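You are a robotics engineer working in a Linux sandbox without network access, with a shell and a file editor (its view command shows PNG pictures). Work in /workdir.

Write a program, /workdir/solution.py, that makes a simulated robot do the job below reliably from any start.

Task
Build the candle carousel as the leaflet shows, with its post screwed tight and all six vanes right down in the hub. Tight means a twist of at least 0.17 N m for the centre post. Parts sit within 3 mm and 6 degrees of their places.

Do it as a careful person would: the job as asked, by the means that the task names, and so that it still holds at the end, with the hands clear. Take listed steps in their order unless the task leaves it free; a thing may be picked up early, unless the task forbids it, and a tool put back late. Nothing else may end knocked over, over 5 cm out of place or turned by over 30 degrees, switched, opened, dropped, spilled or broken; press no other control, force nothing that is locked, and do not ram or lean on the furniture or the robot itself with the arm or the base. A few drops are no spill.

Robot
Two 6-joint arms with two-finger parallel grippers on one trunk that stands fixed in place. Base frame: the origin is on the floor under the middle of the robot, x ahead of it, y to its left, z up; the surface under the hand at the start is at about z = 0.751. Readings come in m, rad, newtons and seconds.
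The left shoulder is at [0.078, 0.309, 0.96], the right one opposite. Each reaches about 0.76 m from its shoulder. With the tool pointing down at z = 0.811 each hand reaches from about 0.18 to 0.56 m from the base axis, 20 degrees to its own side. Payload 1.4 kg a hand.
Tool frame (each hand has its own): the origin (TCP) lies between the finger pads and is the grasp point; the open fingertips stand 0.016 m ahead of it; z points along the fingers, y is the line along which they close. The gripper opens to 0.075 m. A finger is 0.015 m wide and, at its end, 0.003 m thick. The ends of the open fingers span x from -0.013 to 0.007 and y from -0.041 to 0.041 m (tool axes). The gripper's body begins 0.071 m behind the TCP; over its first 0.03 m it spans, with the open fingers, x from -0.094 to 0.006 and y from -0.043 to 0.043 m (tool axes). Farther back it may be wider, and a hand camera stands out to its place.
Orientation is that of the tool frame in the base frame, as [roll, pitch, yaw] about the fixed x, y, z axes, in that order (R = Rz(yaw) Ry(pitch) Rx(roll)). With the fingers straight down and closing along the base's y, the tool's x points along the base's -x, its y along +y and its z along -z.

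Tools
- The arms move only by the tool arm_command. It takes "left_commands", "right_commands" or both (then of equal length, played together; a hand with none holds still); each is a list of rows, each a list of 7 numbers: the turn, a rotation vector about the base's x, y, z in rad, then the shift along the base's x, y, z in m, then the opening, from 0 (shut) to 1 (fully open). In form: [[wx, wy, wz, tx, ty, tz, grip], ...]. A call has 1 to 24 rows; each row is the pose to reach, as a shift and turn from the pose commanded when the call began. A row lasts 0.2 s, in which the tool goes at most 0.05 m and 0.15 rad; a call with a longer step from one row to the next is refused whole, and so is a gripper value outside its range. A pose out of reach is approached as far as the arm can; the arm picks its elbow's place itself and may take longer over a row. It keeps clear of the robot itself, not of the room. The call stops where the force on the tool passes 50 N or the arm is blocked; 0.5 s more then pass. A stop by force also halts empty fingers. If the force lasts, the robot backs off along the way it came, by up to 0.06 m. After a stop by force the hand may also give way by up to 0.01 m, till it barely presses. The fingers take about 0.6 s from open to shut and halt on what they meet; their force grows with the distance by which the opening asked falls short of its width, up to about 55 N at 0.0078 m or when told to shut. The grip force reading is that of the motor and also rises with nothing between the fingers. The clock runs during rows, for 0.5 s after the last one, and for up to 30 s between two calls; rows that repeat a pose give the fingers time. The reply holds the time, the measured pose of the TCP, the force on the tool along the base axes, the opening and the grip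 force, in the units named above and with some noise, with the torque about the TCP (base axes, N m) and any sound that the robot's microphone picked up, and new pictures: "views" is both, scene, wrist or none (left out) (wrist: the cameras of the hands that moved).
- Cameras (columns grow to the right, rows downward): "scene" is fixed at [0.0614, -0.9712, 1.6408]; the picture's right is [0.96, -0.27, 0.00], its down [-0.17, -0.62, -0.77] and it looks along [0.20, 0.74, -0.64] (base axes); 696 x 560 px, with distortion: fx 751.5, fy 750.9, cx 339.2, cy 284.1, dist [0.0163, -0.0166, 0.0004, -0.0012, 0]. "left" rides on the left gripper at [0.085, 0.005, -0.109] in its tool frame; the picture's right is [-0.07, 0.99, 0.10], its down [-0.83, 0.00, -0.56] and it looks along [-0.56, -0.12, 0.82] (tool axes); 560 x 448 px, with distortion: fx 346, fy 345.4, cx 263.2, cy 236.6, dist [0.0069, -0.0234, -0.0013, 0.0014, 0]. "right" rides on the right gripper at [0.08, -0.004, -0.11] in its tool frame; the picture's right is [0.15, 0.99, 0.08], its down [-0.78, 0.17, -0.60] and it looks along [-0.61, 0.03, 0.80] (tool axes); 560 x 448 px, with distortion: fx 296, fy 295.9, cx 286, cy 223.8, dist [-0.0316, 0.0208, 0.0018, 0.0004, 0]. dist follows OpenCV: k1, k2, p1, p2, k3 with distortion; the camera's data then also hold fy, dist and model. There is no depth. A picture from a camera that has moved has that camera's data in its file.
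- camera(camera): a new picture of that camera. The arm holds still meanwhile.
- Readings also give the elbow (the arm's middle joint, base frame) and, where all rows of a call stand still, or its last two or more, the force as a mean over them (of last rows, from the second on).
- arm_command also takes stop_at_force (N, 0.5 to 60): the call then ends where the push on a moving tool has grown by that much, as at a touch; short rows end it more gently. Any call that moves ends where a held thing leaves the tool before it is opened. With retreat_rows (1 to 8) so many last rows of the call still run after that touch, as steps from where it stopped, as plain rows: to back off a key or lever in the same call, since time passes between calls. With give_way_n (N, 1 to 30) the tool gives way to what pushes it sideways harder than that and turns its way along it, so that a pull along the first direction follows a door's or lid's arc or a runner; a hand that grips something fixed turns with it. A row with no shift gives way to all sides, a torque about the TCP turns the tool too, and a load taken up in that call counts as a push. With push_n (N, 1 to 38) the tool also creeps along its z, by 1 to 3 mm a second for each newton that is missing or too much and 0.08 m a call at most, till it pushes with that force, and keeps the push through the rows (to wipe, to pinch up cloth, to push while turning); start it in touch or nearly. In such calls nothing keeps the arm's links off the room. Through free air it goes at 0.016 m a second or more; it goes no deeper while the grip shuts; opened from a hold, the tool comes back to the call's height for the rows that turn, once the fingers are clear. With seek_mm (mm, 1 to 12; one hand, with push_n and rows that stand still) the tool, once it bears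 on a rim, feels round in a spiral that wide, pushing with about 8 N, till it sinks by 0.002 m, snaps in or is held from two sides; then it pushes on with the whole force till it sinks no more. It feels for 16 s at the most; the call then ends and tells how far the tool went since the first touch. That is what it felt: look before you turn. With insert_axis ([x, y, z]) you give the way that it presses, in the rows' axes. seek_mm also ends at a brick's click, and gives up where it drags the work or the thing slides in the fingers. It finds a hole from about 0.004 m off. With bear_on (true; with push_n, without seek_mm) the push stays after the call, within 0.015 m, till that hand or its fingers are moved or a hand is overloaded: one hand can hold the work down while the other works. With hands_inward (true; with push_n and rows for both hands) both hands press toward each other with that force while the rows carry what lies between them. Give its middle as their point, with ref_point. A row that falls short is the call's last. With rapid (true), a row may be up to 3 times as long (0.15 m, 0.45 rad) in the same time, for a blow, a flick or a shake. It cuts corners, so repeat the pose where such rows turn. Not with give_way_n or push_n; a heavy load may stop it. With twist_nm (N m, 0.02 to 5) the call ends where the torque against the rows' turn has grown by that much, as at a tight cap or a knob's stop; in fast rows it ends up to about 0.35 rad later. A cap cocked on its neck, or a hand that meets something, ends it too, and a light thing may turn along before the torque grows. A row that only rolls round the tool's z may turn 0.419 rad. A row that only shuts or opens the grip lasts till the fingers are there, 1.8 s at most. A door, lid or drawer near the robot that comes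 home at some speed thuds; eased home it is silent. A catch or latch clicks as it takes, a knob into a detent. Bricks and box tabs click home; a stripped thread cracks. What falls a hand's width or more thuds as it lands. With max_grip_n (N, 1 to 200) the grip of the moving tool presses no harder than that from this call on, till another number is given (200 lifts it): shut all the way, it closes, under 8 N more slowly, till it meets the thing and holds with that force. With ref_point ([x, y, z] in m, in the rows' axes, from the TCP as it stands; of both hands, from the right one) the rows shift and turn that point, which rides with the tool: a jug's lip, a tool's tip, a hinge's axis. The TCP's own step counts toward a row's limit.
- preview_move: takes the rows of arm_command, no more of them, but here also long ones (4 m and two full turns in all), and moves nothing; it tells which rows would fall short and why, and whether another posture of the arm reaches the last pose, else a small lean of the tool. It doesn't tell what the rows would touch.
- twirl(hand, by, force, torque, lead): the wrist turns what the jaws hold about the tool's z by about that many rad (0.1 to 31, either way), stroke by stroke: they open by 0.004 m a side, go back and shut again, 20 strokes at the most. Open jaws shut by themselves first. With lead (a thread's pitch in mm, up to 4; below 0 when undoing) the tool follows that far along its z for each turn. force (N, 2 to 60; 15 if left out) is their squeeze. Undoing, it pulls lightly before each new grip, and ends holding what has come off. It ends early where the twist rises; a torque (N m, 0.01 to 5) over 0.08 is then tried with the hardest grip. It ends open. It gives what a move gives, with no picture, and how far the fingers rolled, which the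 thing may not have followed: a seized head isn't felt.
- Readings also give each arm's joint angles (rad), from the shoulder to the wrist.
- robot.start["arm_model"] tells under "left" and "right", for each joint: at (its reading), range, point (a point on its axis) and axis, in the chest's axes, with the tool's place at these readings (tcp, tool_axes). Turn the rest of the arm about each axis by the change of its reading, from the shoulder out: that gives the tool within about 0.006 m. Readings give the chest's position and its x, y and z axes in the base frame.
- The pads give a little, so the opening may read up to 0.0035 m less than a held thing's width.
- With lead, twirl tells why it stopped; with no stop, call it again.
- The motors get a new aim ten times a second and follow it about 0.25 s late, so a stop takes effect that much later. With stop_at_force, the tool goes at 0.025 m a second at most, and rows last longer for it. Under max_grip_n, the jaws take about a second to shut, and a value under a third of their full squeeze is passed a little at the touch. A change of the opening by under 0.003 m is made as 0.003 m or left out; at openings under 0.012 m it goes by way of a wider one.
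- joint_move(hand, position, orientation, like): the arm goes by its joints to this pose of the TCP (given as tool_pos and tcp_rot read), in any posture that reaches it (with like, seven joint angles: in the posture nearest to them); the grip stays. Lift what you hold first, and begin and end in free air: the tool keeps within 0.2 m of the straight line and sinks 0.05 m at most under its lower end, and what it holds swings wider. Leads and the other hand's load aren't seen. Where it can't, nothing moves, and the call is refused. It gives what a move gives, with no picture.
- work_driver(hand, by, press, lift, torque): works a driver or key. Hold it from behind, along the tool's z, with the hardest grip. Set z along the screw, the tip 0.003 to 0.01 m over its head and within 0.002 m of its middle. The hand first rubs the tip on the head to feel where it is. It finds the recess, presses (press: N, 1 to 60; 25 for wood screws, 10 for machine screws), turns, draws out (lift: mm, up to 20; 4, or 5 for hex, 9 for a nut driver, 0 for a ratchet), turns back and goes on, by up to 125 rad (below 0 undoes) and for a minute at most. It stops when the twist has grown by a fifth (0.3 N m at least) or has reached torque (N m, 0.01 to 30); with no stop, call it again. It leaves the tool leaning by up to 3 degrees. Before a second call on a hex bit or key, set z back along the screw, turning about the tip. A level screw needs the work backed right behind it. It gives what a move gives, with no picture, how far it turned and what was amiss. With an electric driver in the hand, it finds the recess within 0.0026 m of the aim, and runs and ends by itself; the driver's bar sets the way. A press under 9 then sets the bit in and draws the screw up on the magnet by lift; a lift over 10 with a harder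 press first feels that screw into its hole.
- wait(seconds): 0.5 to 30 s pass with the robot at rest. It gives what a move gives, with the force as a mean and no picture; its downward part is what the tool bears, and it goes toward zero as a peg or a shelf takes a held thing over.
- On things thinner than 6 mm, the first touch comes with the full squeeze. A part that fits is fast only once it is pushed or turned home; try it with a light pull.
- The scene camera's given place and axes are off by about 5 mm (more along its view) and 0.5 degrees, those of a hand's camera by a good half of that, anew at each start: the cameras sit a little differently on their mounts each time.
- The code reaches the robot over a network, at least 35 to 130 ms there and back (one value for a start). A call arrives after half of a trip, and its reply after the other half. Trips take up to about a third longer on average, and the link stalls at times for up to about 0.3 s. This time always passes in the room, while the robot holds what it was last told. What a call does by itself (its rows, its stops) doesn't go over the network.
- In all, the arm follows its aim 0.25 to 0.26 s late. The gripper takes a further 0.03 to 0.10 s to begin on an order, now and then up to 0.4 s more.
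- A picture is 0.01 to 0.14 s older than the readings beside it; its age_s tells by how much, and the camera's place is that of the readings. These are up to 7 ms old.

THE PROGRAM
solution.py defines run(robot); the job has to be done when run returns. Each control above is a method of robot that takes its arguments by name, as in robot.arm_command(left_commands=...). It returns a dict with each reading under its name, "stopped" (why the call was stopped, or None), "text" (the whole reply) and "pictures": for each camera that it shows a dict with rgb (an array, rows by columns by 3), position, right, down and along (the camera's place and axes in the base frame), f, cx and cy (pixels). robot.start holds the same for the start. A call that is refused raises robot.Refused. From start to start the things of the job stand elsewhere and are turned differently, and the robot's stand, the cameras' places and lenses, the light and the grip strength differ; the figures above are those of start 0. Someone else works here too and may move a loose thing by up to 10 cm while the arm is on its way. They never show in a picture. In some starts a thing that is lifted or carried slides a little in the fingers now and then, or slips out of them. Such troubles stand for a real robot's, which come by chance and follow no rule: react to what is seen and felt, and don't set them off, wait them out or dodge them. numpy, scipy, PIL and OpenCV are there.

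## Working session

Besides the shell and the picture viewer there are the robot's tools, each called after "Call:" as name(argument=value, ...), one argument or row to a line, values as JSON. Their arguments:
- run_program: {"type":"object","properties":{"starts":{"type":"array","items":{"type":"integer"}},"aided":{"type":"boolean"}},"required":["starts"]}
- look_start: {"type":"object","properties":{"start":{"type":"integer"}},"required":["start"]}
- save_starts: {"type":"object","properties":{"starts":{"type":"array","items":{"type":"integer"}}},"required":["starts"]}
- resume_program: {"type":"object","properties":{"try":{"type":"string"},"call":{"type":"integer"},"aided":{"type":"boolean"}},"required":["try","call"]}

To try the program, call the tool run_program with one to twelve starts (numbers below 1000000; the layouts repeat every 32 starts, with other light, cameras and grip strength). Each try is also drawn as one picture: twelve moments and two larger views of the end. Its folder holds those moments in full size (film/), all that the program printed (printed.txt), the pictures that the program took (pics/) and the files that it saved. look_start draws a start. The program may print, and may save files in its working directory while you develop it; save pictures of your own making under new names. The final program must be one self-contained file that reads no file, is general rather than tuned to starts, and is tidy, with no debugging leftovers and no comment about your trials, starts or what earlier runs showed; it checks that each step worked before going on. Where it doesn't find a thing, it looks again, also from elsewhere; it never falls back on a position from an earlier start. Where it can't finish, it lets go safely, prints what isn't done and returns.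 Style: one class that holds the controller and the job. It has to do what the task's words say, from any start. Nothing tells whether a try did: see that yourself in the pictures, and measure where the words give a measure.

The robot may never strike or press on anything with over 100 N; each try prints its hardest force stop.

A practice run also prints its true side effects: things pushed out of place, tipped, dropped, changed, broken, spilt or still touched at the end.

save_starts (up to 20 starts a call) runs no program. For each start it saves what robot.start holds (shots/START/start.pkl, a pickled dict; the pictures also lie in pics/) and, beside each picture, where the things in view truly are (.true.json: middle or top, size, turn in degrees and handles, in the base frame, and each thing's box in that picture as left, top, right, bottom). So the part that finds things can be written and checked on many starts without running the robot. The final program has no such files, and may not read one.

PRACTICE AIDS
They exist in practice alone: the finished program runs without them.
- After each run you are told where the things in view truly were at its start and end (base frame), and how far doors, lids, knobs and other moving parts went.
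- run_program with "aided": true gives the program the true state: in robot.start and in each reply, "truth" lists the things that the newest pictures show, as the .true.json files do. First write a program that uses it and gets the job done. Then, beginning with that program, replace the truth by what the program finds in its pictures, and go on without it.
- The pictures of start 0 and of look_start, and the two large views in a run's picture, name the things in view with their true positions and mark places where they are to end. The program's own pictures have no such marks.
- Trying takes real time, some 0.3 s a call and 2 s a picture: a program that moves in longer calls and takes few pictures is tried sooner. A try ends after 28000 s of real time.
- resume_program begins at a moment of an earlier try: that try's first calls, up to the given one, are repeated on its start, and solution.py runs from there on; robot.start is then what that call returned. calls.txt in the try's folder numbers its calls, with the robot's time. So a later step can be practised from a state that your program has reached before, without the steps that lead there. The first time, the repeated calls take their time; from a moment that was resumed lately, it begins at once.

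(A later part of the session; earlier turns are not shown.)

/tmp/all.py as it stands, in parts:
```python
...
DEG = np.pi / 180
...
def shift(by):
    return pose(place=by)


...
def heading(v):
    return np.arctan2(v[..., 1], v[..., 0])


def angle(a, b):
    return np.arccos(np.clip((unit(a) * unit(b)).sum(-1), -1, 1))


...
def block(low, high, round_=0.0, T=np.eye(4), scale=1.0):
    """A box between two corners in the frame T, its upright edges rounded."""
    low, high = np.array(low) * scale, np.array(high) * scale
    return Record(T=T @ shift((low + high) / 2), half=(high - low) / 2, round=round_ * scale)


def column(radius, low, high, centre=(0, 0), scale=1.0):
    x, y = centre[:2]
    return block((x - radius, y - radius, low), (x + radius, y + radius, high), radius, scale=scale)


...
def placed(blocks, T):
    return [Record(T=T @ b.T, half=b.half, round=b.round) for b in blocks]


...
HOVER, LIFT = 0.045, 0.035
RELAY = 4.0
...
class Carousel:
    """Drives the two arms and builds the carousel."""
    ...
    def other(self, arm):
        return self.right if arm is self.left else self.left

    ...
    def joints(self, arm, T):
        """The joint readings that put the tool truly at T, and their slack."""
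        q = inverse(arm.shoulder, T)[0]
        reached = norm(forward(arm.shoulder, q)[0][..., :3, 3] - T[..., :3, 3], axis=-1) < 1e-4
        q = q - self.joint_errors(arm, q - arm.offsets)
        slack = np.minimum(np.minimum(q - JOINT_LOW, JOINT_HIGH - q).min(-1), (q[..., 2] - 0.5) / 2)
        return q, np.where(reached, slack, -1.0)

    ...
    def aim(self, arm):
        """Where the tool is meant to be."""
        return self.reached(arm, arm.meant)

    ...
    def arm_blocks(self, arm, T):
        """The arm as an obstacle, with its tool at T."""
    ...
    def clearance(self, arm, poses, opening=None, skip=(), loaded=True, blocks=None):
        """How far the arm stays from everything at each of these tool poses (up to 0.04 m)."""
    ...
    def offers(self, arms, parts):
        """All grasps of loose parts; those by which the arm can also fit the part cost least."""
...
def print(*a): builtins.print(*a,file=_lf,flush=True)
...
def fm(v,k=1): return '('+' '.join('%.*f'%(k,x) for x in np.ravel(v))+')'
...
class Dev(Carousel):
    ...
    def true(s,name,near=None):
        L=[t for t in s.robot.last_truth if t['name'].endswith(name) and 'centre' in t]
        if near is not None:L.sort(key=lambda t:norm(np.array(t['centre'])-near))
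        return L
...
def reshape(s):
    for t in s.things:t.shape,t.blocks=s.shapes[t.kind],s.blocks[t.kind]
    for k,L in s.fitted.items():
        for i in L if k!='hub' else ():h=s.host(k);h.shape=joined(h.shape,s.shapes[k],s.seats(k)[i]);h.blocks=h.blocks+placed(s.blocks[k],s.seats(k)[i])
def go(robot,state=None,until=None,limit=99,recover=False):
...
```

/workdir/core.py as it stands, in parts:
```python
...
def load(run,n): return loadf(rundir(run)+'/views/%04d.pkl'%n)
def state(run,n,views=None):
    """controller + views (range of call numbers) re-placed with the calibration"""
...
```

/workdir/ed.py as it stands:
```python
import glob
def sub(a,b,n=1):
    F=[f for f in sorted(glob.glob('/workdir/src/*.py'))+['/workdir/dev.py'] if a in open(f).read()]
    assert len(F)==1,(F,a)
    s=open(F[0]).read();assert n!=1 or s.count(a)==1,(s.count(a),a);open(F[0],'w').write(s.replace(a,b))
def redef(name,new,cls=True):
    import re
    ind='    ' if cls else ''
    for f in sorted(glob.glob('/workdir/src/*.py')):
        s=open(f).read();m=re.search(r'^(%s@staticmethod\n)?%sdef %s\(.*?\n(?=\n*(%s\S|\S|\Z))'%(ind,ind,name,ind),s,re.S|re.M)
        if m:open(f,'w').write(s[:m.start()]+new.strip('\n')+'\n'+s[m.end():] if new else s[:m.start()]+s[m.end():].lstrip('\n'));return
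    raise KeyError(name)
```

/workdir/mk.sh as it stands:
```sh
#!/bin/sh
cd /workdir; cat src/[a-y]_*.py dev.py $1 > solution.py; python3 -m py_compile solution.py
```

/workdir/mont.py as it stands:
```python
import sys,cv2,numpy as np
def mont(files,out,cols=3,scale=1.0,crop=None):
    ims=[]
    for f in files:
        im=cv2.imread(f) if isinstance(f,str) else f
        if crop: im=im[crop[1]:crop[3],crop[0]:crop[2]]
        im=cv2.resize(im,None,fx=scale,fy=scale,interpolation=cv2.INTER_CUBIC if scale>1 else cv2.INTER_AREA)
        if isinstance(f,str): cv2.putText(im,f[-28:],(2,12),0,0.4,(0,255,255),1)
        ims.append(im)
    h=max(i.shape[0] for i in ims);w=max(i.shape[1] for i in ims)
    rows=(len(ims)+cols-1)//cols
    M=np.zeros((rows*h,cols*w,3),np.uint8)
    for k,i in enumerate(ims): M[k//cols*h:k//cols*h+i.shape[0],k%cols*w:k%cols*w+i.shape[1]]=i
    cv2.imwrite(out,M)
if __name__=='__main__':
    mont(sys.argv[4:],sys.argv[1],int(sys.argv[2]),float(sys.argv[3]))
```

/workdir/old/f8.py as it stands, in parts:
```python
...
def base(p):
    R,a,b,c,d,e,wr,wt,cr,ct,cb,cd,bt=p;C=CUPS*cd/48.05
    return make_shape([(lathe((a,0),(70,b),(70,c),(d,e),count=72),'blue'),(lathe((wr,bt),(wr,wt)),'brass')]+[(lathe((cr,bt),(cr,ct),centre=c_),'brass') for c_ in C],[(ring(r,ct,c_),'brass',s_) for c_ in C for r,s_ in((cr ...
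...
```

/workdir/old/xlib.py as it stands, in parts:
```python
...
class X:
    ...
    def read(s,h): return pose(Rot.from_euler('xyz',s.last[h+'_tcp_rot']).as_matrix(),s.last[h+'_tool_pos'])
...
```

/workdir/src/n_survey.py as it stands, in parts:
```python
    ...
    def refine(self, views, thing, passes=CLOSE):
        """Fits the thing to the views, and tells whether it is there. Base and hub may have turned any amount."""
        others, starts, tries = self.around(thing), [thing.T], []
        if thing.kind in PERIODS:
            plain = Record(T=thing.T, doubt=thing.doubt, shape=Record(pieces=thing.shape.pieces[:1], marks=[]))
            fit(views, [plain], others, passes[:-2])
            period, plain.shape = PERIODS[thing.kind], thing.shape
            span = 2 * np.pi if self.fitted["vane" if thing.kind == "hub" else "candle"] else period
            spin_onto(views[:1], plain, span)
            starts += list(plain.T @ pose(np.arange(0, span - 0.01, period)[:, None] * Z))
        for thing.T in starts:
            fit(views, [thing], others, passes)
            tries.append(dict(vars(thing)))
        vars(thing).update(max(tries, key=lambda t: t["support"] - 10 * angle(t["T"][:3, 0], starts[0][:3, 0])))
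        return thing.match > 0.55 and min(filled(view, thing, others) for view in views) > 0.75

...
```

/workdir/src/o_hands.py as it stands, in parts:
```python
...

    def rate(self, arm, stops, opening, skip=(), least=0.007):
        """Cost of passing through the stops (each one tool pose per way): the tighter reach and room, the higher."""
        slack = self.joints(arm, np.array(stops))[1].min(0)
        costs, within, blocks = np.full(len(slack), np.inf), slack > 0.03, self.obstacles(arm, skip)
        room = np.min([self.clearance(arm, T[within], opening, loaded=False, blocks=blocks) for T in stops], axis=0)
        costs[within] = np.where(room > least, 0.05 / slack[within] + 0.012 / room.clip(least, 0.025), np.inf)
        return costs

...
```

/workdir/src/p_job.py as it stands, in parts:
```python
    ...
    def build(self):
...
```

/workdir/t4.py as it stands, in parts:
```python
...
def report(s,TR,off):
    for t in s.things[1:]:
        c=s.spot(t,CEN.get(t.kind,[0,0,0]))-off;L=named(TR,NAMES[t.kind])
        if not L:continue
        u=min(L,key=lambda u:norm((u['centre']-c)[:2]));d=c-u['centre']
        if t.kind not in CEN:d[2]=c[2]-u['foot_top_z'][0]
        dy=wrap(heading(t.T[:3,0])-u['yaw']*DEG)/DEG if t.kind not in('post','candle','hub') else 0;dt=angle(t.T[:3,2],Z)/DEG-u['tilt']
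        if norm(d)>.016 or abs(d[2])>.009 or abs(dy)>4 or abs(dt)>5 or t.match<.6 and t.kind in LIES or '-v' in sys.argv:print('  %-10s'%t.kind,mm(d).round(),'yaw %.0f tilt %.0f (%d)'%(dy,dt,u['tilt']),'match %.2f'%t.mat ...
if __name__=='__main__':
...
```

```bash
cd /workdir && cat src/d_room.py; ls runs/033_start0/*.pkl runs/029_start0/*.pkl; cat t5.py
```

```text
# ---------------------------------------------------------------- clearance

def block(low, high, round_=0.0, T=np.eye(4), scale=1.0):
    """A box between two corners in the frame T, its upright edges rounded."""
    low, high = np.array(low) * scale, np.array(high) * scale
    return Record(T=T @ shift((low + high) / 2), half=(high - low) / 2, round=round_ * scale)


def column(radius, low, high, centre=(0, 0), scale=1.0):
    x, y = centre[:2]
    return block((x - radius, y - radius, low), (x + radius, y + radius, high), radius, scale=scale)


def part_blocks(scale):
    """The parts as obstacles."""
    base = [column(BASE_R, 0, BASE_TOP, scale=scale)] + [column(CUP_R, 0, CUP_TOP, cup, scale) for cup in CUPS]
    post = [column(*size, scale=scale) for size in ((13, 0, 14), (7, 14, 78), (POST_R, 78, POST_TOP), (2, 0, PIN_TOP))]
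    boards = {kind: [block(low, high, scale=scale) for low, high, _ in boxes] for kind, boxes in BOARDS.items()}
    return {"base": base, "post": post, **boards,
            "leaflet": [block((-0.215, 0, -0.2), (0.215, 0.335, 0.004), T=LEAFLET_SHEET)],
            "candle": [column(CANDLE_R, 0, CANDLE_TOP + 6, scale=scale)],
            "hub": [column(HUB_R, 0, HUB_TOP, scale=scale)],
            "vane": [block((-5, -2, -STEM_HALF), (36, 2, STEM_HALF), scale=scale),
                     block((-5, -2, -TAB_DEPTH), (5, 2, 0), scale=scale),
                     block((31, -15, -1), (55, 15, 1), T=pose(30 * DEG * X), scale=scale),
                     block((50, -21, -1), (BLADE_END, 21, 1), 7, pose(30 * DEG * X), scale)]}


def placed(blocks, T):
    return [Record(T=T @ b.T, half=b.half, round=b.round) for b in blocks]


def distance(blocks, points, far=0.06):
    """Distance of each point from the nearest block, up to far."""
    flat = points.reshape(-1, 3)
    columns = np.ascontiguousarray(flat.T)
    result = np.full(len(flat), far)
    for b in blocks:
        span = abs(b.T[:3, :3]) @ b.half + far
        near = np.flatnonzero(abs(columns[2] - b.T[2, 3]) < span[2])
        for axis in (1, 0):
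            near = near[abs(columns[axis, near] - b.T[axis, 3]) < span[axis]]
        p = abs((flat[near] - b.T[:3, 3]) @ b.T[:3, :3]) - b.half + [b.round, b.round, 0]
        side = np.hypot(*np.maximum(p[:, :2], 0).T) + np.minimum(np.maximum(p[:, 0], p[:, 1]), 0) - b.round
        d = np.hypot(np.maximum(side, 0), np.maximum(p[:, 2], 0)) + np.minimum(np.maximum(side, p[:, 2]), 0)
        result[near] = np.minimum(result[near], d)
    return result.reshape(points.shape[:-1])


def block_dots(blocks, pitch=0.012):
    """Points that fill the blocks."""
    dots = []
    for b in blocks:
        p = grid(*[np.linspace(-h, h, int(2 * h / pitch) + 2) for h in b.half])
        core = p[:, :2].clip(b.round - b.half[:2], b.half[:2] - b.round)
        p[:, :2] = core + unit(p[:, :2] - core) * np.minimum(norm(p[:, :2] - core, axis=1), b.round)[:, None]
        dots.append(apply(b.T, p))
    return np.vstack(dots)


def hand_balls(opening, camera):
    """Gripper and camera as balls (x, y, z, radius) in the tool frame; the fingertips need less room than the rest."""
    cuts = ((16, -6.7, 2.8, 2), (8, -13.5, 4.4, 3), (0, -20, 6, 4), (-11, -29.5, 8.4, 4),
            (-25, -44, 14, 5), (-40, -64, 20, 6), (-55, -94, 26, 7))
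    fingers = [[x, side * (opening / MM / 2 + y), z, min(-2.5 - z / 4, 0)] for z, back, thick, count in cuts
               for x in np.linspace(back, 5.5, count) for y in (0, thick) for side in (-1, 1)]
    body = [[x, y, -77, 16] for x in (-82, -56, -31, -6) for y in (-30, 0, 30)]
    body += [[-44, 0, z, 32] for z in (-110, -140, -170)]
    lens = apply(camera, [0, 0, -0.014])
    rod = np.c_[np.linspace([-0.016, 0, -0.12], lens, 7), [0.007] * 6 + [0.021]]
    return np.vstack([np.array(fingers + body) * MM, rod])


runs/029_start0/state_615.pkl
runs/029_start0/state_658.pkl
runs/029_start0/state_698.pkl
runs/029_start0/state_740.pkl
runs/029_start0/state_783.pkl
runs/029_start0/state_835.pkl
runs/029_start0/state_893.pkl
runs/033_start0/state_1005.pkl
runs/033_start0/state_1006.pkl
runs/033_start0/state_933.pkl
runs/033_start0/state_982.pkl
from core import *
import sys
IMS=[]
for run,tag in [RUNS[int(i)] for i in sys.argv[1]]:
    s,V,TR=state(run,tag);V=V[:22];b=named(TR,'base')[0];off=s.base.T[:3,3]-[*b['centre'][:2],b['foot_top_z'][0]]
    s.base=s.make_thing('base',s.base.T);s.things=[s.base];t0=time.time()
    FIXTURES=('leaflet',);import core;core.FIXTURES=FIXTURES
    s.find_table(V);u=named(TR,'leaflet')[0]
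    print(run,u['centre'],u['yaw'],[(mm(t.T[:3,3]-off-u['centre'])[:2],round(heading(t.T[:3,0])/DEG-u['yaw'],1),round(t.match,2)) for t in s.things[1:]])
    for t in s.things[1:]:IMS+=[draw(v,[t],330,full=True) for v in t.log[2][:2]]
mont(IMS,'v/f%s.png'%sys.argv[1][0],4,1)
```

```bash
cd /workdir && export OMP_NUM_THREADS=1 && cat > t6.py <<'E'
from core import *
s,V,TR=state('033',933);reshape(s)
for a in s.arms: vars(a).setdefault('astray',False)
parts=[t for t in s.things if t.kind=='vane']
print('base',s.base.T[:3,3],'table',s.table)
def named_blocks(arm):
    B=[('table',block((-1,-2,0),(2,2,s.table))),('trunk',column(0.06,0,2,(-0.04,0))),('chest',block((-0.1,-0.48,0),(0.155,0.48,arm.shoulder[2]-0.085))),('sh',column(0.06,0,arm.shoulder[2]+0.1,arm.shoulder))]
    B+=[('fence%d'%i,b) for i,b in enumerate(s.fences)]
    for j,t in enumerate(s.things): B+=[('%s%d.%d'%(t.kind,j,i),b) for i,b in enumerate(placed(t.blocks,t.T))]
    B+=[('other%d'%i,b) for i,b in enumerate(s.arm_blocks(s.other(arm),s.aim(s.other(arm))))]
    return B
arm=s.left;B=named_blocks(arm)
for p in parts:
    print('vane',s.things.index(p),fm(p.T[:3,3],3),'yaw %.0f tilt %.0f'%(heading(p.T[:3,0])/DEG,angle(p.T[:3,2],Z)/DEG))
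    a,t,g=s.offers([arm],[p])[0]
    for k in np.flatnonzero(g.costs<RELAY):
        P=np.array([p.T@g.T[k],p.T@g.T[k]@shift(-HOVER*Z),shift(LIFT*Z)@p.T@g.T[k]])
        sl=s.joints(arm,P)[1]
        if sl.min()<0.03: continue
        R=np.array([s.clearance(arm,P,g.opening,loaded=False,blocks=[b]) for n,b in B])
        print('  yaw %d lean %.0f c %.1f'%(g.yaw[k],g.lean[k],g.costs[k]),fm(sl,2),[(B[R[:,i].argmin()][0],round(R[:,i].min()*1e3,1)) for i in range(3)])
E
python3 t6.py
```

```text
base [ 0.363 -0.01   0.75 ] table 0.7509131939124708
vane 5 (0.386 0.377 0.788) yaw -85 tilt 1
  yaw 0 lean 15 c 1.1 (0.39 0.36 0.39) [('fence0', -10.3), ('fence0', 33.3), ('fence0', 24.7)]
  yaw 0 lean 22 c 0.4 (0.31 0.26 0.31) [('fence0', -27.5), ('fence0', 14.2), ('fence0', 7.5)]
  yaw 0 lean 30 c 0.4 (0.23 0.16 0.23) [('fence0', -46.2), ('fence0', -7.0), ('fence0', -11.2)]
  yaw 180 lean 8 c 2.9 (0.62 0.60 0.62) [('fence0', 5.4), ('fence0', 33.6), ('fence0', 22.6)]
  yaw 180 lean 15 c 2.0 (0.55 0.52 0.55) [('vane board3.1', 8.5), ('vane5.2', 37.4), ('vane5.0', 32.0)]
  yaw 180 lean 22 c 1.7 (0.48 0.42 0.48) [('vane board3.1', 7.5), ('vane5.2', 34.0), ('vane5.0', 31.4)]
  yaw 180 lean 30 c 1.9 (0.40 0.32 0.40) [('vane board3.1', 6.9), ('vane5.2', 30.6), ('vane5.0', 30.9)]
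vane 6 (0.311 0.238 0.788) yaw -85 tilt 1
  yaw 0 lean 15 c 1.1 (0.69 0.76 0.76) [('vane board3.2', 6.9), ('table', 40.0), ('vane6.0', 32.0)]
  yaw 0 lean 22 c 0.4 (0.66 0.73 0.72) [('vane board3.2', 6.2), ('vane6.0', 38.6), ('vane6.0', 31.4)]
  yaw 0 lean 30 c 0.4 (0.63 0.63 0.69) [('vane board3.2', 5.7), ('fence0', 34.5), ('vane6.0', 30.9)]
  yaw 180 lean 8 c 2.9 (0.14 0.12 0.14) [('vane board3.2', 9.3), ('hub4.8', -2.9), ('hub4.8', 6.0)]
vane 7 (0.492 0.347 0.780) yaw 7 tilt 37
  yaw 0 lean 22 c 0.4 (0.28 0.24 0.26) [('vane board3.1', 6.8), ('fence0', -6.4), ('fence0', 14.2)]
  yaw 0 lean 30 c 0.4 (0.42 0.40 0.40) [('vane board3.1', 6.6), ('fence0', -4.5), ('fence0', 12.6)]
```

```bash
cd /workdir && ls shots | head -50 | tr '\n' ' '; ls shots/0 shots/0/pics; python3 - <<'E'
import json,glob,numpy as np,collections
S=collections.defaultdict(list)
for d in sorted(glob.glob('shots/*'),key=lambda x:int(x.split('/')[1])):
    T={}
    for f in glob.glob(d+'/**/*.true.json',recursive=True):
        J=json.load(open(f));J=J if isinstance(J,list) else J.get('things',J)
        for t in J:
            if 'centre' in t:T[(t['name'],tuple(t['centre']))]=t
    T=list(T.values())
    vb=[t for t in T if t['name'].endswith('vane board')];pb=[t for t in T if t['name'].endswith('post board')]
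    parts=[t for t in T if any(t['name'].endswith(k) for k in('wooden vane','candle','centre post','vane hub'))]
    base=[t for t in T if t['name'].endswith('carousel base')][0]
    z0=base['foot_top_z'][0]
    for t in T:
        if t in parts or t in vb or t in pb or t is base: continue
        r=np.hypot(*t['size'][:2])/2
        dist=min(np.linalg.norm(np.array(t['centre'][:2])-p['centre'][:2]) for p in parts)
        S[t['name']].append((dist,r,t['foot_top_z'][1]-z0,t['foot_top_z'][0]-z0,int(d.split('/')[1]),t['centre'][0],t['centre'][1]-base['centre'][1]))
for k,v in S.items():
    v=np.array(v);i=v[:,0].argmin()
    print('%-28s n%3d mindist %.3f (start %d x%.2f dy%.2f) r %.3f top %.3f..%.3f foot %.3f'%(k,len(v),v[i,0],v[i,4],v[i,5],v[i,6],v[:,1].max(),v[:,2].min(),v[:,2].max(),v[:,3].min()),np.sort(v[:,0])[:6].round(2))
E
```

```text
0 1 10 1000 11 12 13 14 15 16 17 18 19 2 20 21 22 23 24 25 26 27 28 29 3 30 31 32 36 4 40 5 56 6 68 7 8 9 shots/0:
pics
start.pkl

shots/0/pics:
000_left.json
000_left.png
000_left.true.json
000_right.json
000_right.png
000_right.true.json
000_scene.json
000_scene.png
000_scene.true.jsonTraceback (most recent call last):
  File "<stdin>", line 16, in <module>
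KeyError: 'size'
```

View /workdir/start0/pics/000_scene.png

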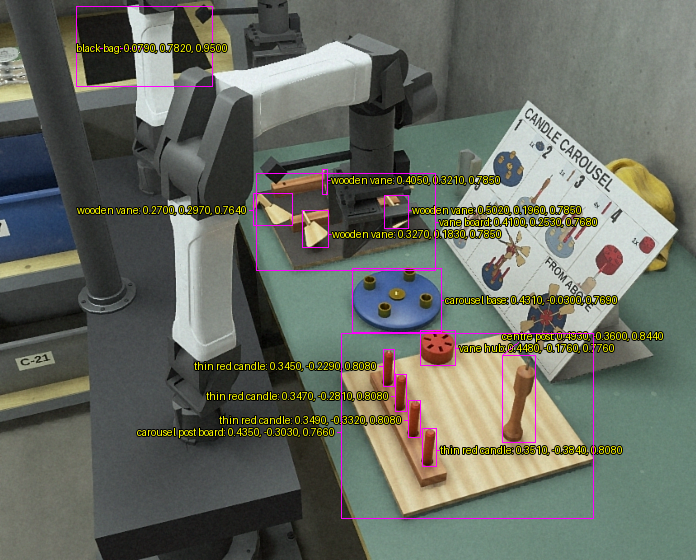

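```bash
cd /workdir && python3 - <<'E'
import json,glob,numpy as np,collections
S=collections.defaultdict(list)
for d in sorted(glob.glob('shots/*'),key=lambda x:int(x.split('/')[1])):
    T={}
    for f in glob.glob(d+'/**/*.true.json',recursive=True):
        J=json.load(open(f));J=J if isinstance(J,list) else J.get('things',J)
        for t in J:
            if 'centre' in t:T[(t['name'],tuple(t['centre']))]=t
    T=list(T.values())
    vb=[t for t in T if t['name'].endswith('vane board')];pb=[t for t in T if t['name'].endswith('post board')]
    parts=[t for t in T if any(t['name'].endswith(k) for k in('wooden vane','candle','centre post','vane hub'))]
    base=[t for t in T if t['name'].endswith('carousel base')][0]
    z0=base['foot_top_z'][0]
    for t in T:
        if t in parts or t in vb or t in pb or t is base or 'leaflet' in t['name']: continue
        if not vb or not pb: continue
        c=np.array(t['centre'])
        dl=c[:2]-vb[0]['centre'][:2];dr=c[:2]-pb[0]['centre'][:2]
        if min(np.abs(dl).max(),np.abs(dr).max())<0.33:
            print(d,t['name'],'L' if np.abs(dl).max()<np.abs(dr).max() else 'R',(dl if np.abs(dl).max()<np.abs(dr).max() else dr).round(2),t.get('size'),(np.array(t['foot_top_z'])-z0).round(3) if 'foot_top_z' in t else c[2]-z0)
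E
```

```text
shots/3 wick pin L [ 0.24 -0.02] [0.045, 0.045, 0.119] [0.    0.119]
shots/6 mould half R [-0.08 -0.27] [0.03, 0.053, 0.103] [0.    0.103]
shots/13 mould half R [ 0.19 -0.23] [0.027, 0.048, 0.092] [0.    0.092]
shots/16 wick pin R [-0.03 -0.28] [0.042, 0.042, 0.125] [0.    0.124]
shots/20 mould half L [-0.11  0.22] [0.028, 0.05, 0.097] [0.    0.098]
shots/22 wick pin L [-0.2   0.23] [0.04, 0.04, 0.115] [0.    0.115]
shots/25 mould half L [-0.07  0.27] [0.027, 0.048, 0.094] [0.    0.094]
shots/27 wick pin R [ 0.11 -0.26] [0.04, 0.04, 0.112] [0.    0.112]
shots/30 mould half R [ 0.01 -0.29] [0.028, 0.05, 0.098] [0.    0.098]
shots/31 mould half L [0.15 0.23] [0.028, 0.049, 0.098] [0.    0.098]
shots/32 mould half L [0.06 0.25] [0.028, 0.05, 0.107] [0.    0.107]
shots/56 mould half R [ 0.03 -0.27] [0.03, 0.054, 0.106] [0.    0.106]
shots/1000 mould half R [ 0.09 -0.24] [0.026, 0.047, 0.108] [-0.001  0.107]
```

```bash
cd /workdir && sed -n '/^def outline/,$p' src/c_vision.py
```

```text
def outline(view, thing, others, gap):
    """Points on the thing's visible edges (in its own frame), their picture normals and their items."""
    items = thing.shape.pieces + thing.shape.marks
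    points, normals, owner = [np.zeros((0, 3))], [np.zeros((0, 2))], [np.zeros(0, int)]
    for k, item in enumerate(items):
        if item.stuff is None:
            continue
        pixels = project(view, apply(thing.T, item.corners))
        a = cv2.convexHull(pixels.astype(np.float32), returnPoints=False)[:, 0]
        b = np.roll(a, -1)
        length = norm(pixels[b] - pixels[a], axis=1)
        along, ends = unit(pixels[b] - pixels[a]), np.cumsum(length)
        at = np.arange(gap / 2, min(ends[-1], 2500), gap)
        before, side, after = (np.searchsorted(ends, (at + d) % max(ends[-1], 1e-9)) for d in (-1.5, 0, 1.5))
        straight = (along[before] * along[after]).sum(1) > 0.7
        at, side = at[straight], side[straight]
        part = ((ends[side] - at) / length[side])[:, None]
        points.append(item.corners[a[side]] * part + item.corners[b[side]] * (1 - part))
        normals.append(along[side, ::-1] * [1, -1])
        owner.append(np.full(len(at), k))
    points, normals, owner = np.vstack(points), np.vstack(normals), np.concatenate(owner)
    camera = inv(thing.T) @ view.T
    eye = camera[:3, 3]
    far = norm(points - eye, axis=1)
    beside = points + normals @ camera[:3, :2].T * (2 * far / view.focal[0])[:, None]
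    keep = np.ones(len(points), bool)
    for k, piece in enumerate(thing.shape.pieces):
        alike = np.array([item.stuff == piece.stuff for item in items])[owner]
        covered = first_hit(piece, eye, points) < 1 - 0.4 * MM / far
        merged = first_hit(piece, eye, beside) < np.where(alike, np.inf, 1 - 4 * MM / far)
        keep &= (owner == k) | ~(covered | merged & (owner < len(thing.shape.pieces)))
    total = max(keep.sum(), 1)
    for other in others:
        into = inv(other.T) @ thing.T
        start, ends = apply(into, eye), apply(into, points)
        for piece in other.shape.pieces:
            keep &= first_hit(piece, start, ends, 0.8 * MM) > 1 - 2 * MM / far
    return points[keep], normals[keep], owner[keep], total


def find_edges(view, thing, others, reach, sharp):
    """Seeks each outline point's edge across the outline: by the stuff's colour map or, sharp, by any contrast."""
    points, normals, owner, total = outline(view, thing, others + view.hands, 2 if sharp else 3)
    if len(points) == 0:
        return Record(points=points, normals=normals, pixels=normals, weight=np.zeros(0), total=total)
    items = thing.shape.pieces + thing.shape.marks
    pixels = project(view, apply(thing.T, points))
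    offsets = np.arange(-reach - 3, reach + 3.01, 0.5)
    lines = pixels[:, None] + offsets[:, None] * normals[:, None]
    stuff = np.zeros(lines.shape[:2])
    for k in np.unique(owner):
        stuff[owner == k] = items[k].sign * sample(view.maps[items[k].stuff], lines[owner == k])
    count = len(offsets) - 12
    score = sum(stuff[:, 6 - j:6 - j + count] - stuff[:, 6 + j:6 + j + count] for j in (2, 4, 6)) / 3
    weight, likely = np.clip((score.max(1) - 0.2) / 0.4, 0, 1), 1.0
    if sharp:
        likely = 0.25 + (stuff[:, 3:-9] - stuff[:, 9:-3]).clip(0, 1)
        rgb = sum(sample(view.rgb, lines + d * normals[:, None, ::-1] * [1, -1]) for d in (-1, 0, 1)) / 3
        score = norm(rgb[:, 8:-4] + rgb[:, 7:-5] - rgb[:, 5:-7] - rgb[:, 4:-8], axis=2) / 2
        weight = np.clip((score.max(1) - 6) / 25, 0, 1) * (0.3 + 0.7 * weight)
    offsets, row = offsets[6:-6], np.arange(len(points))
    best = (score * likely * np.exp(-0.35 * (offsets / reach) ** 2)).argmax(1)
    for _ in range(2):
        best = best.clip(1, count - 2)
        best += np.stack([score[row, best + d] for d in (-1, 0, 1)]).argmax(0) - 1
    weight = weight * ((best > 0) & (best < count - 1))
    best = best.clip(1, count - 2)
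    left, top, right = (score[row, best + d] for d in (-1, 0, 1))
    offset = offsets[best] + 0.5 * np.clip(0.5 * (left - right) / np.minimum(left - 2 * top + right, -1e-6), -1, 1)
    seen = sample(view.valid, lines).min(1) > 0.99
    return Record(points=points[seen], normals=normals[seen], weight=weight[seen], total=total,
                  pixels=(pixels + offset[:, None] * normals)[seen])


def fit(views, things, others=(), passes=ROUGH, view_doubt=(0.4 * DEG, 1.5 * MM)):
    """Moves the things till their outlines lie on the pictures' edges.

    Each thing's doubt (six spreads in its own frame) ties it to the pose it came with. The first
    view counts as exact; the others' cameras may give by view_doubt. Sets each thing's match (the
    share of its visible outline that found an edge), seen (the share that is visible) and spread.
    """
    views = [Record(**vars(view)) for view in views]
    bodies = list(things) + views[1:]
    anchors = [body.T for body in bodies]
    ties = np.concatenate([thing.doubt for thing in things] + [np.repeat(view_doubt, 3)] * (len(views) - 1)) ** -2.0
    for reach, sharp in passes:
        found = [(i, j, find_edges(view, thing, [o for o in [*things, *others] if o is not thing], reach, sharp))
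                 for i, thing in enumerate(things) for j, view in enumerate(views)]
        for width in max(reach / 4, 0.5) * np.array([2, 1, 1]):
            H = np.diag(ties)
            g = ties * np.concatenate([twist(inv(body.T) @ anchor) for body, anchor in zip(bodies, anchors)])
            for i, j, edges in found:
                view = views[j]
                into = inv(view.T) @ things[i].T
                p = apply(into, edges.points)
                edges.miss = ((edges.pixels - p[:, :2] / p[:, 2:] * view.focal - view.centre) * edges.normals).sum(1)
                pull = edges.normals * view.focal / p[:, 2:]
                pull = np.c_[pull, -(pull * p[:, :2]).sum(1) / p[:, 2]]
                J = np.zeros((len(p), len(ties)))
                J[:, 6 * i:6 * i + 6] = np.c_[np.cross(edges.points, pull @ into[:3, :3]), pull @ into[:3, :3]]
                if j:
                    column = 6 * (len(things) + j - 1)
                    J[:, column:column + 6] = -np.c_[np.cross(p, pull), pull]
                weight = edges.weight / (width ** 2 + edges.miss ** 2) / 3
                H += J.T @ (J * weight[:, None])
                g += J.T @ (weight * edges.miss)
            for body, change in zip(bodies, np.linalg.solve(H, g).reshape(-1, 6)):
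                body.T = body.T @ pose(change[:3], change[3:])
    covariance = inv(H)
    for i, thing in enumerate(things):
        mine = [edges for k, _, edges in found if k == i]
        good = np.concatenate([(abs(edges.miss) < 1) & (edges.weight > 0.2) for edges in mine])
        thing.match, thing.support = good.sum() / max(len(good), 12), 2 * good.sum() - len(good)
        thing.seen = max(len(edges.points) / edges.total for edges in mine)
        thing.spread = covariance[6 * i:6 * i + 6, 6 * i:6 * i + 6]
    return views


def filled(view, thing, others):
    """How much of the thing's visible bulk shows its stuff."""
    stuff, eye = thing.shape.pieces[0].stuff, view.T[:3, 3]
    dots = np.vstack([apply(thing.T, piece.centre + part * (piece.corners - piece.centre))
                      for piece in thing.shape.pieces if piece.stuff == stuff for part in (0.3, 0.6)])
    free = sample(view.valid, project(view, dots[None]))[0] > 0.99
    for other in [thing, *others, *view.hands]:
        for piece in other.shape.pieces:
            if other is not thing or piece.stuff != stuff:
                free &= first_hit(piece, apply(inv(other.T), eye), apply(inv(other.T), dots), 1 * MM) > 1
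    return (sample(view.maps[stuff], project(view, dots[None]))[0] @ free + 3) / (free.sum() + 3)


def slide_onto(view, thing, stuff, reach):
    """Moves the thing across the picture, by up to reach pixels, onto the best patch of its stuff."""
    inner = silhouette(view, [thing], stuff)
    outer = cv2.dilate(inner, np.ones((11, 11), np.uint8))
    x, y, w, h = cv2.boundingRect(outer)
    if w == 0:
        return
    evidence = (view.maps[stuff] - 0.5) * view.valid * (1 - silhouette(view, view.hands))
    evidence = np.pad(evidence.astype(np.float32), reach)[y:y + h + 2 * reach, x:x + w + 2 * reach]
    score = cv2.matchTemplate(evidence, (2.0 * inner - outer).astype(np.float32)[y:y + h, x:x + w], cv2.TM_CCORR)
    middle = np.array([x + w / 2, y + h / 2])
    old, new = rays(view, [middle, middle + cv2.minMaxLoc(score)[3] - reach])
    thing.T = about(view.T[:3, 3], np.cross(old, new)) @ thing.T


def spin_onto(views, thing, span):
    """Turns the thing about its own axis, within this span, till its pieces and marks show their stuffs."""
    angles = np.arange(-span / 2, span / 2, 2 * DEG)
    turns, score = pose(angles[:, None] * Z), -0.1 * abs(angles)
    for item in thing.shape.pieces + thing.shape.marks:
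        dots = (item.corners + item.corners.mean(0)) / 2 @ np.swapaxes(turns[:, :3, :3], 1, 2)
        for view in views if item.stuff else ():
            score += item.sign * sample(view.maps[item.stuff], project(view, apply(thing.T, dots))).mean(1)
    thing.T = thing.T @ turns[score.argmax()]


def doubt(lean, turn, across, along=None):
    """Spreads of a pose in its own frame, from degrees and millimetres; turn and along are about its z."""
    return np.array([lean * DEG, lean * DEG, turn * DEG, across * MM, across * MM, (along or across) * MM])
```

```bash
cd /workdir && export OMP_NUM_THREADS=1 && grep -h END runs/0[23]*/out.txt | tail -22; df -h . | tail -1; du -sh runs; python3 - <<'E'
from ed import *
sub("least=0.007):","least=0.005):")
sub('''        vars(thing).update(max(tries, key=lambda t: t["support"] - 10 * angle(t["T"][:3, 0], starts[0][:3, 0])))
''','''        turns = [angle(t["T"][:3, 0], starts[0][:3, 0]) for t in tries]
        scores = [t["support"] * (t["match"] - 0.25 * (turn > 0.3)) - 10 * turn for t, turn in zip(tries, turns)]
        vars(thing).update(tries[np.argmax(scores)])
''')
E
cat > src/q_run.py <<'E'


def run(robot):
    Carousel(robot).build()
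E
tail -c 50 src/p_job.py | xxd | tail -1
cat > sm <<'E'
#!/usr/bin/env python3
# sm [RUN] : summary per start
import sys,glob,re,os
R=sys.argv[1] if len(sys.argv)>1 else sorted(os.listdir('/workdir/runs'))[-1][:3]
for d in sorted(glob.glob('/workdir/runs/%s*'%R),key=lambda d:int(d.split('start')[1])):
    L=open(d+'/out.txt').read().split('\n');o=[];step=''
    for i,l in enumerate(L):
        m=re.match(r'#(\d+) t\d+ CHECKPOINT (\w+) ?(\w*)',l)
        if m and m[2]!='setback':step=m[3] or m[2]
        if l.startswith('Setback'):o.append('   %s %s: %s [%s]'%(L[i+1].split()[0],step,l[9:90],' '.join(L[i+1].split(' at ')[1].split(' > ')[-3:])))
        if l.startswith('Traceback'):o+=['   '+x for x in L[i:i+40] if x and not x.startswith('#')][-4:]
    e=[l for l in L if ' END ' in l]
    print(os.path.basename(d),re.sub(r"['{}:,]",'',e[0]) if e else 'NO END '+L[-2][:80],'relay',sum(' relay ' in l for l in L));
    if o:print('\n'.join(o))
E
chmod +x sm; ./sm 033
```

```text
#51 t104 END real 98 cpu 21 {'post': 0, 'candle': 0, 'hub': 0, 'vane': 0}
#134 t246 END real 150 cpu 17 {'post': 0, 'candle': 0, 'hub': 0, 'vane': 0}
#633 t983 END real 744 cpu 15 {'post': 1, 'candle': 0, 'hub': 0, 'vane': 0}
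#773 t1334 END real 346 cpu 14 {'post': 1, 'candle': 2, 'hub': 0, 'vane': 0}
#893 t1473 END real 498 cpu 24 {'post': 1, 'candle': 4, 'hub': 1, 'vane': 0}
#906 t1496 END real 165 cpu 5 {'post': 1, 'candle': 4, 'hub': 1, 'vane': 0}
#947 t1548 END real 223 cpu 9 {'post': 1, 'candle': 4, 'hub': 1, 'vane': 2}
#1006 t1657 END real 148 cpu 10 {'post': 1, 'candle': 4, 'hub': 1, 'vane': 3}
/dev/vda        252G  3.4G   78G   5% /
1.8G	runs
033_start0 #1006 t1657 END real 148 cpu 10 post 1 candle 4 hub 1 vane 3 relay 0
   #1005 vane: the hub isn't where it was seen. [bring_over locate locate]
   #1006 vane: stopped in row 17 (right hand): the held thing left the tool; the commanded pose  [travel play send]bash: xxd: command not found
```

```bash
cd /workdir && cat > x1.py <<'E'
def run(robot):
    go(robot,limit=4)
E
./mk.sh x1.py
```

```text
(no output)
```

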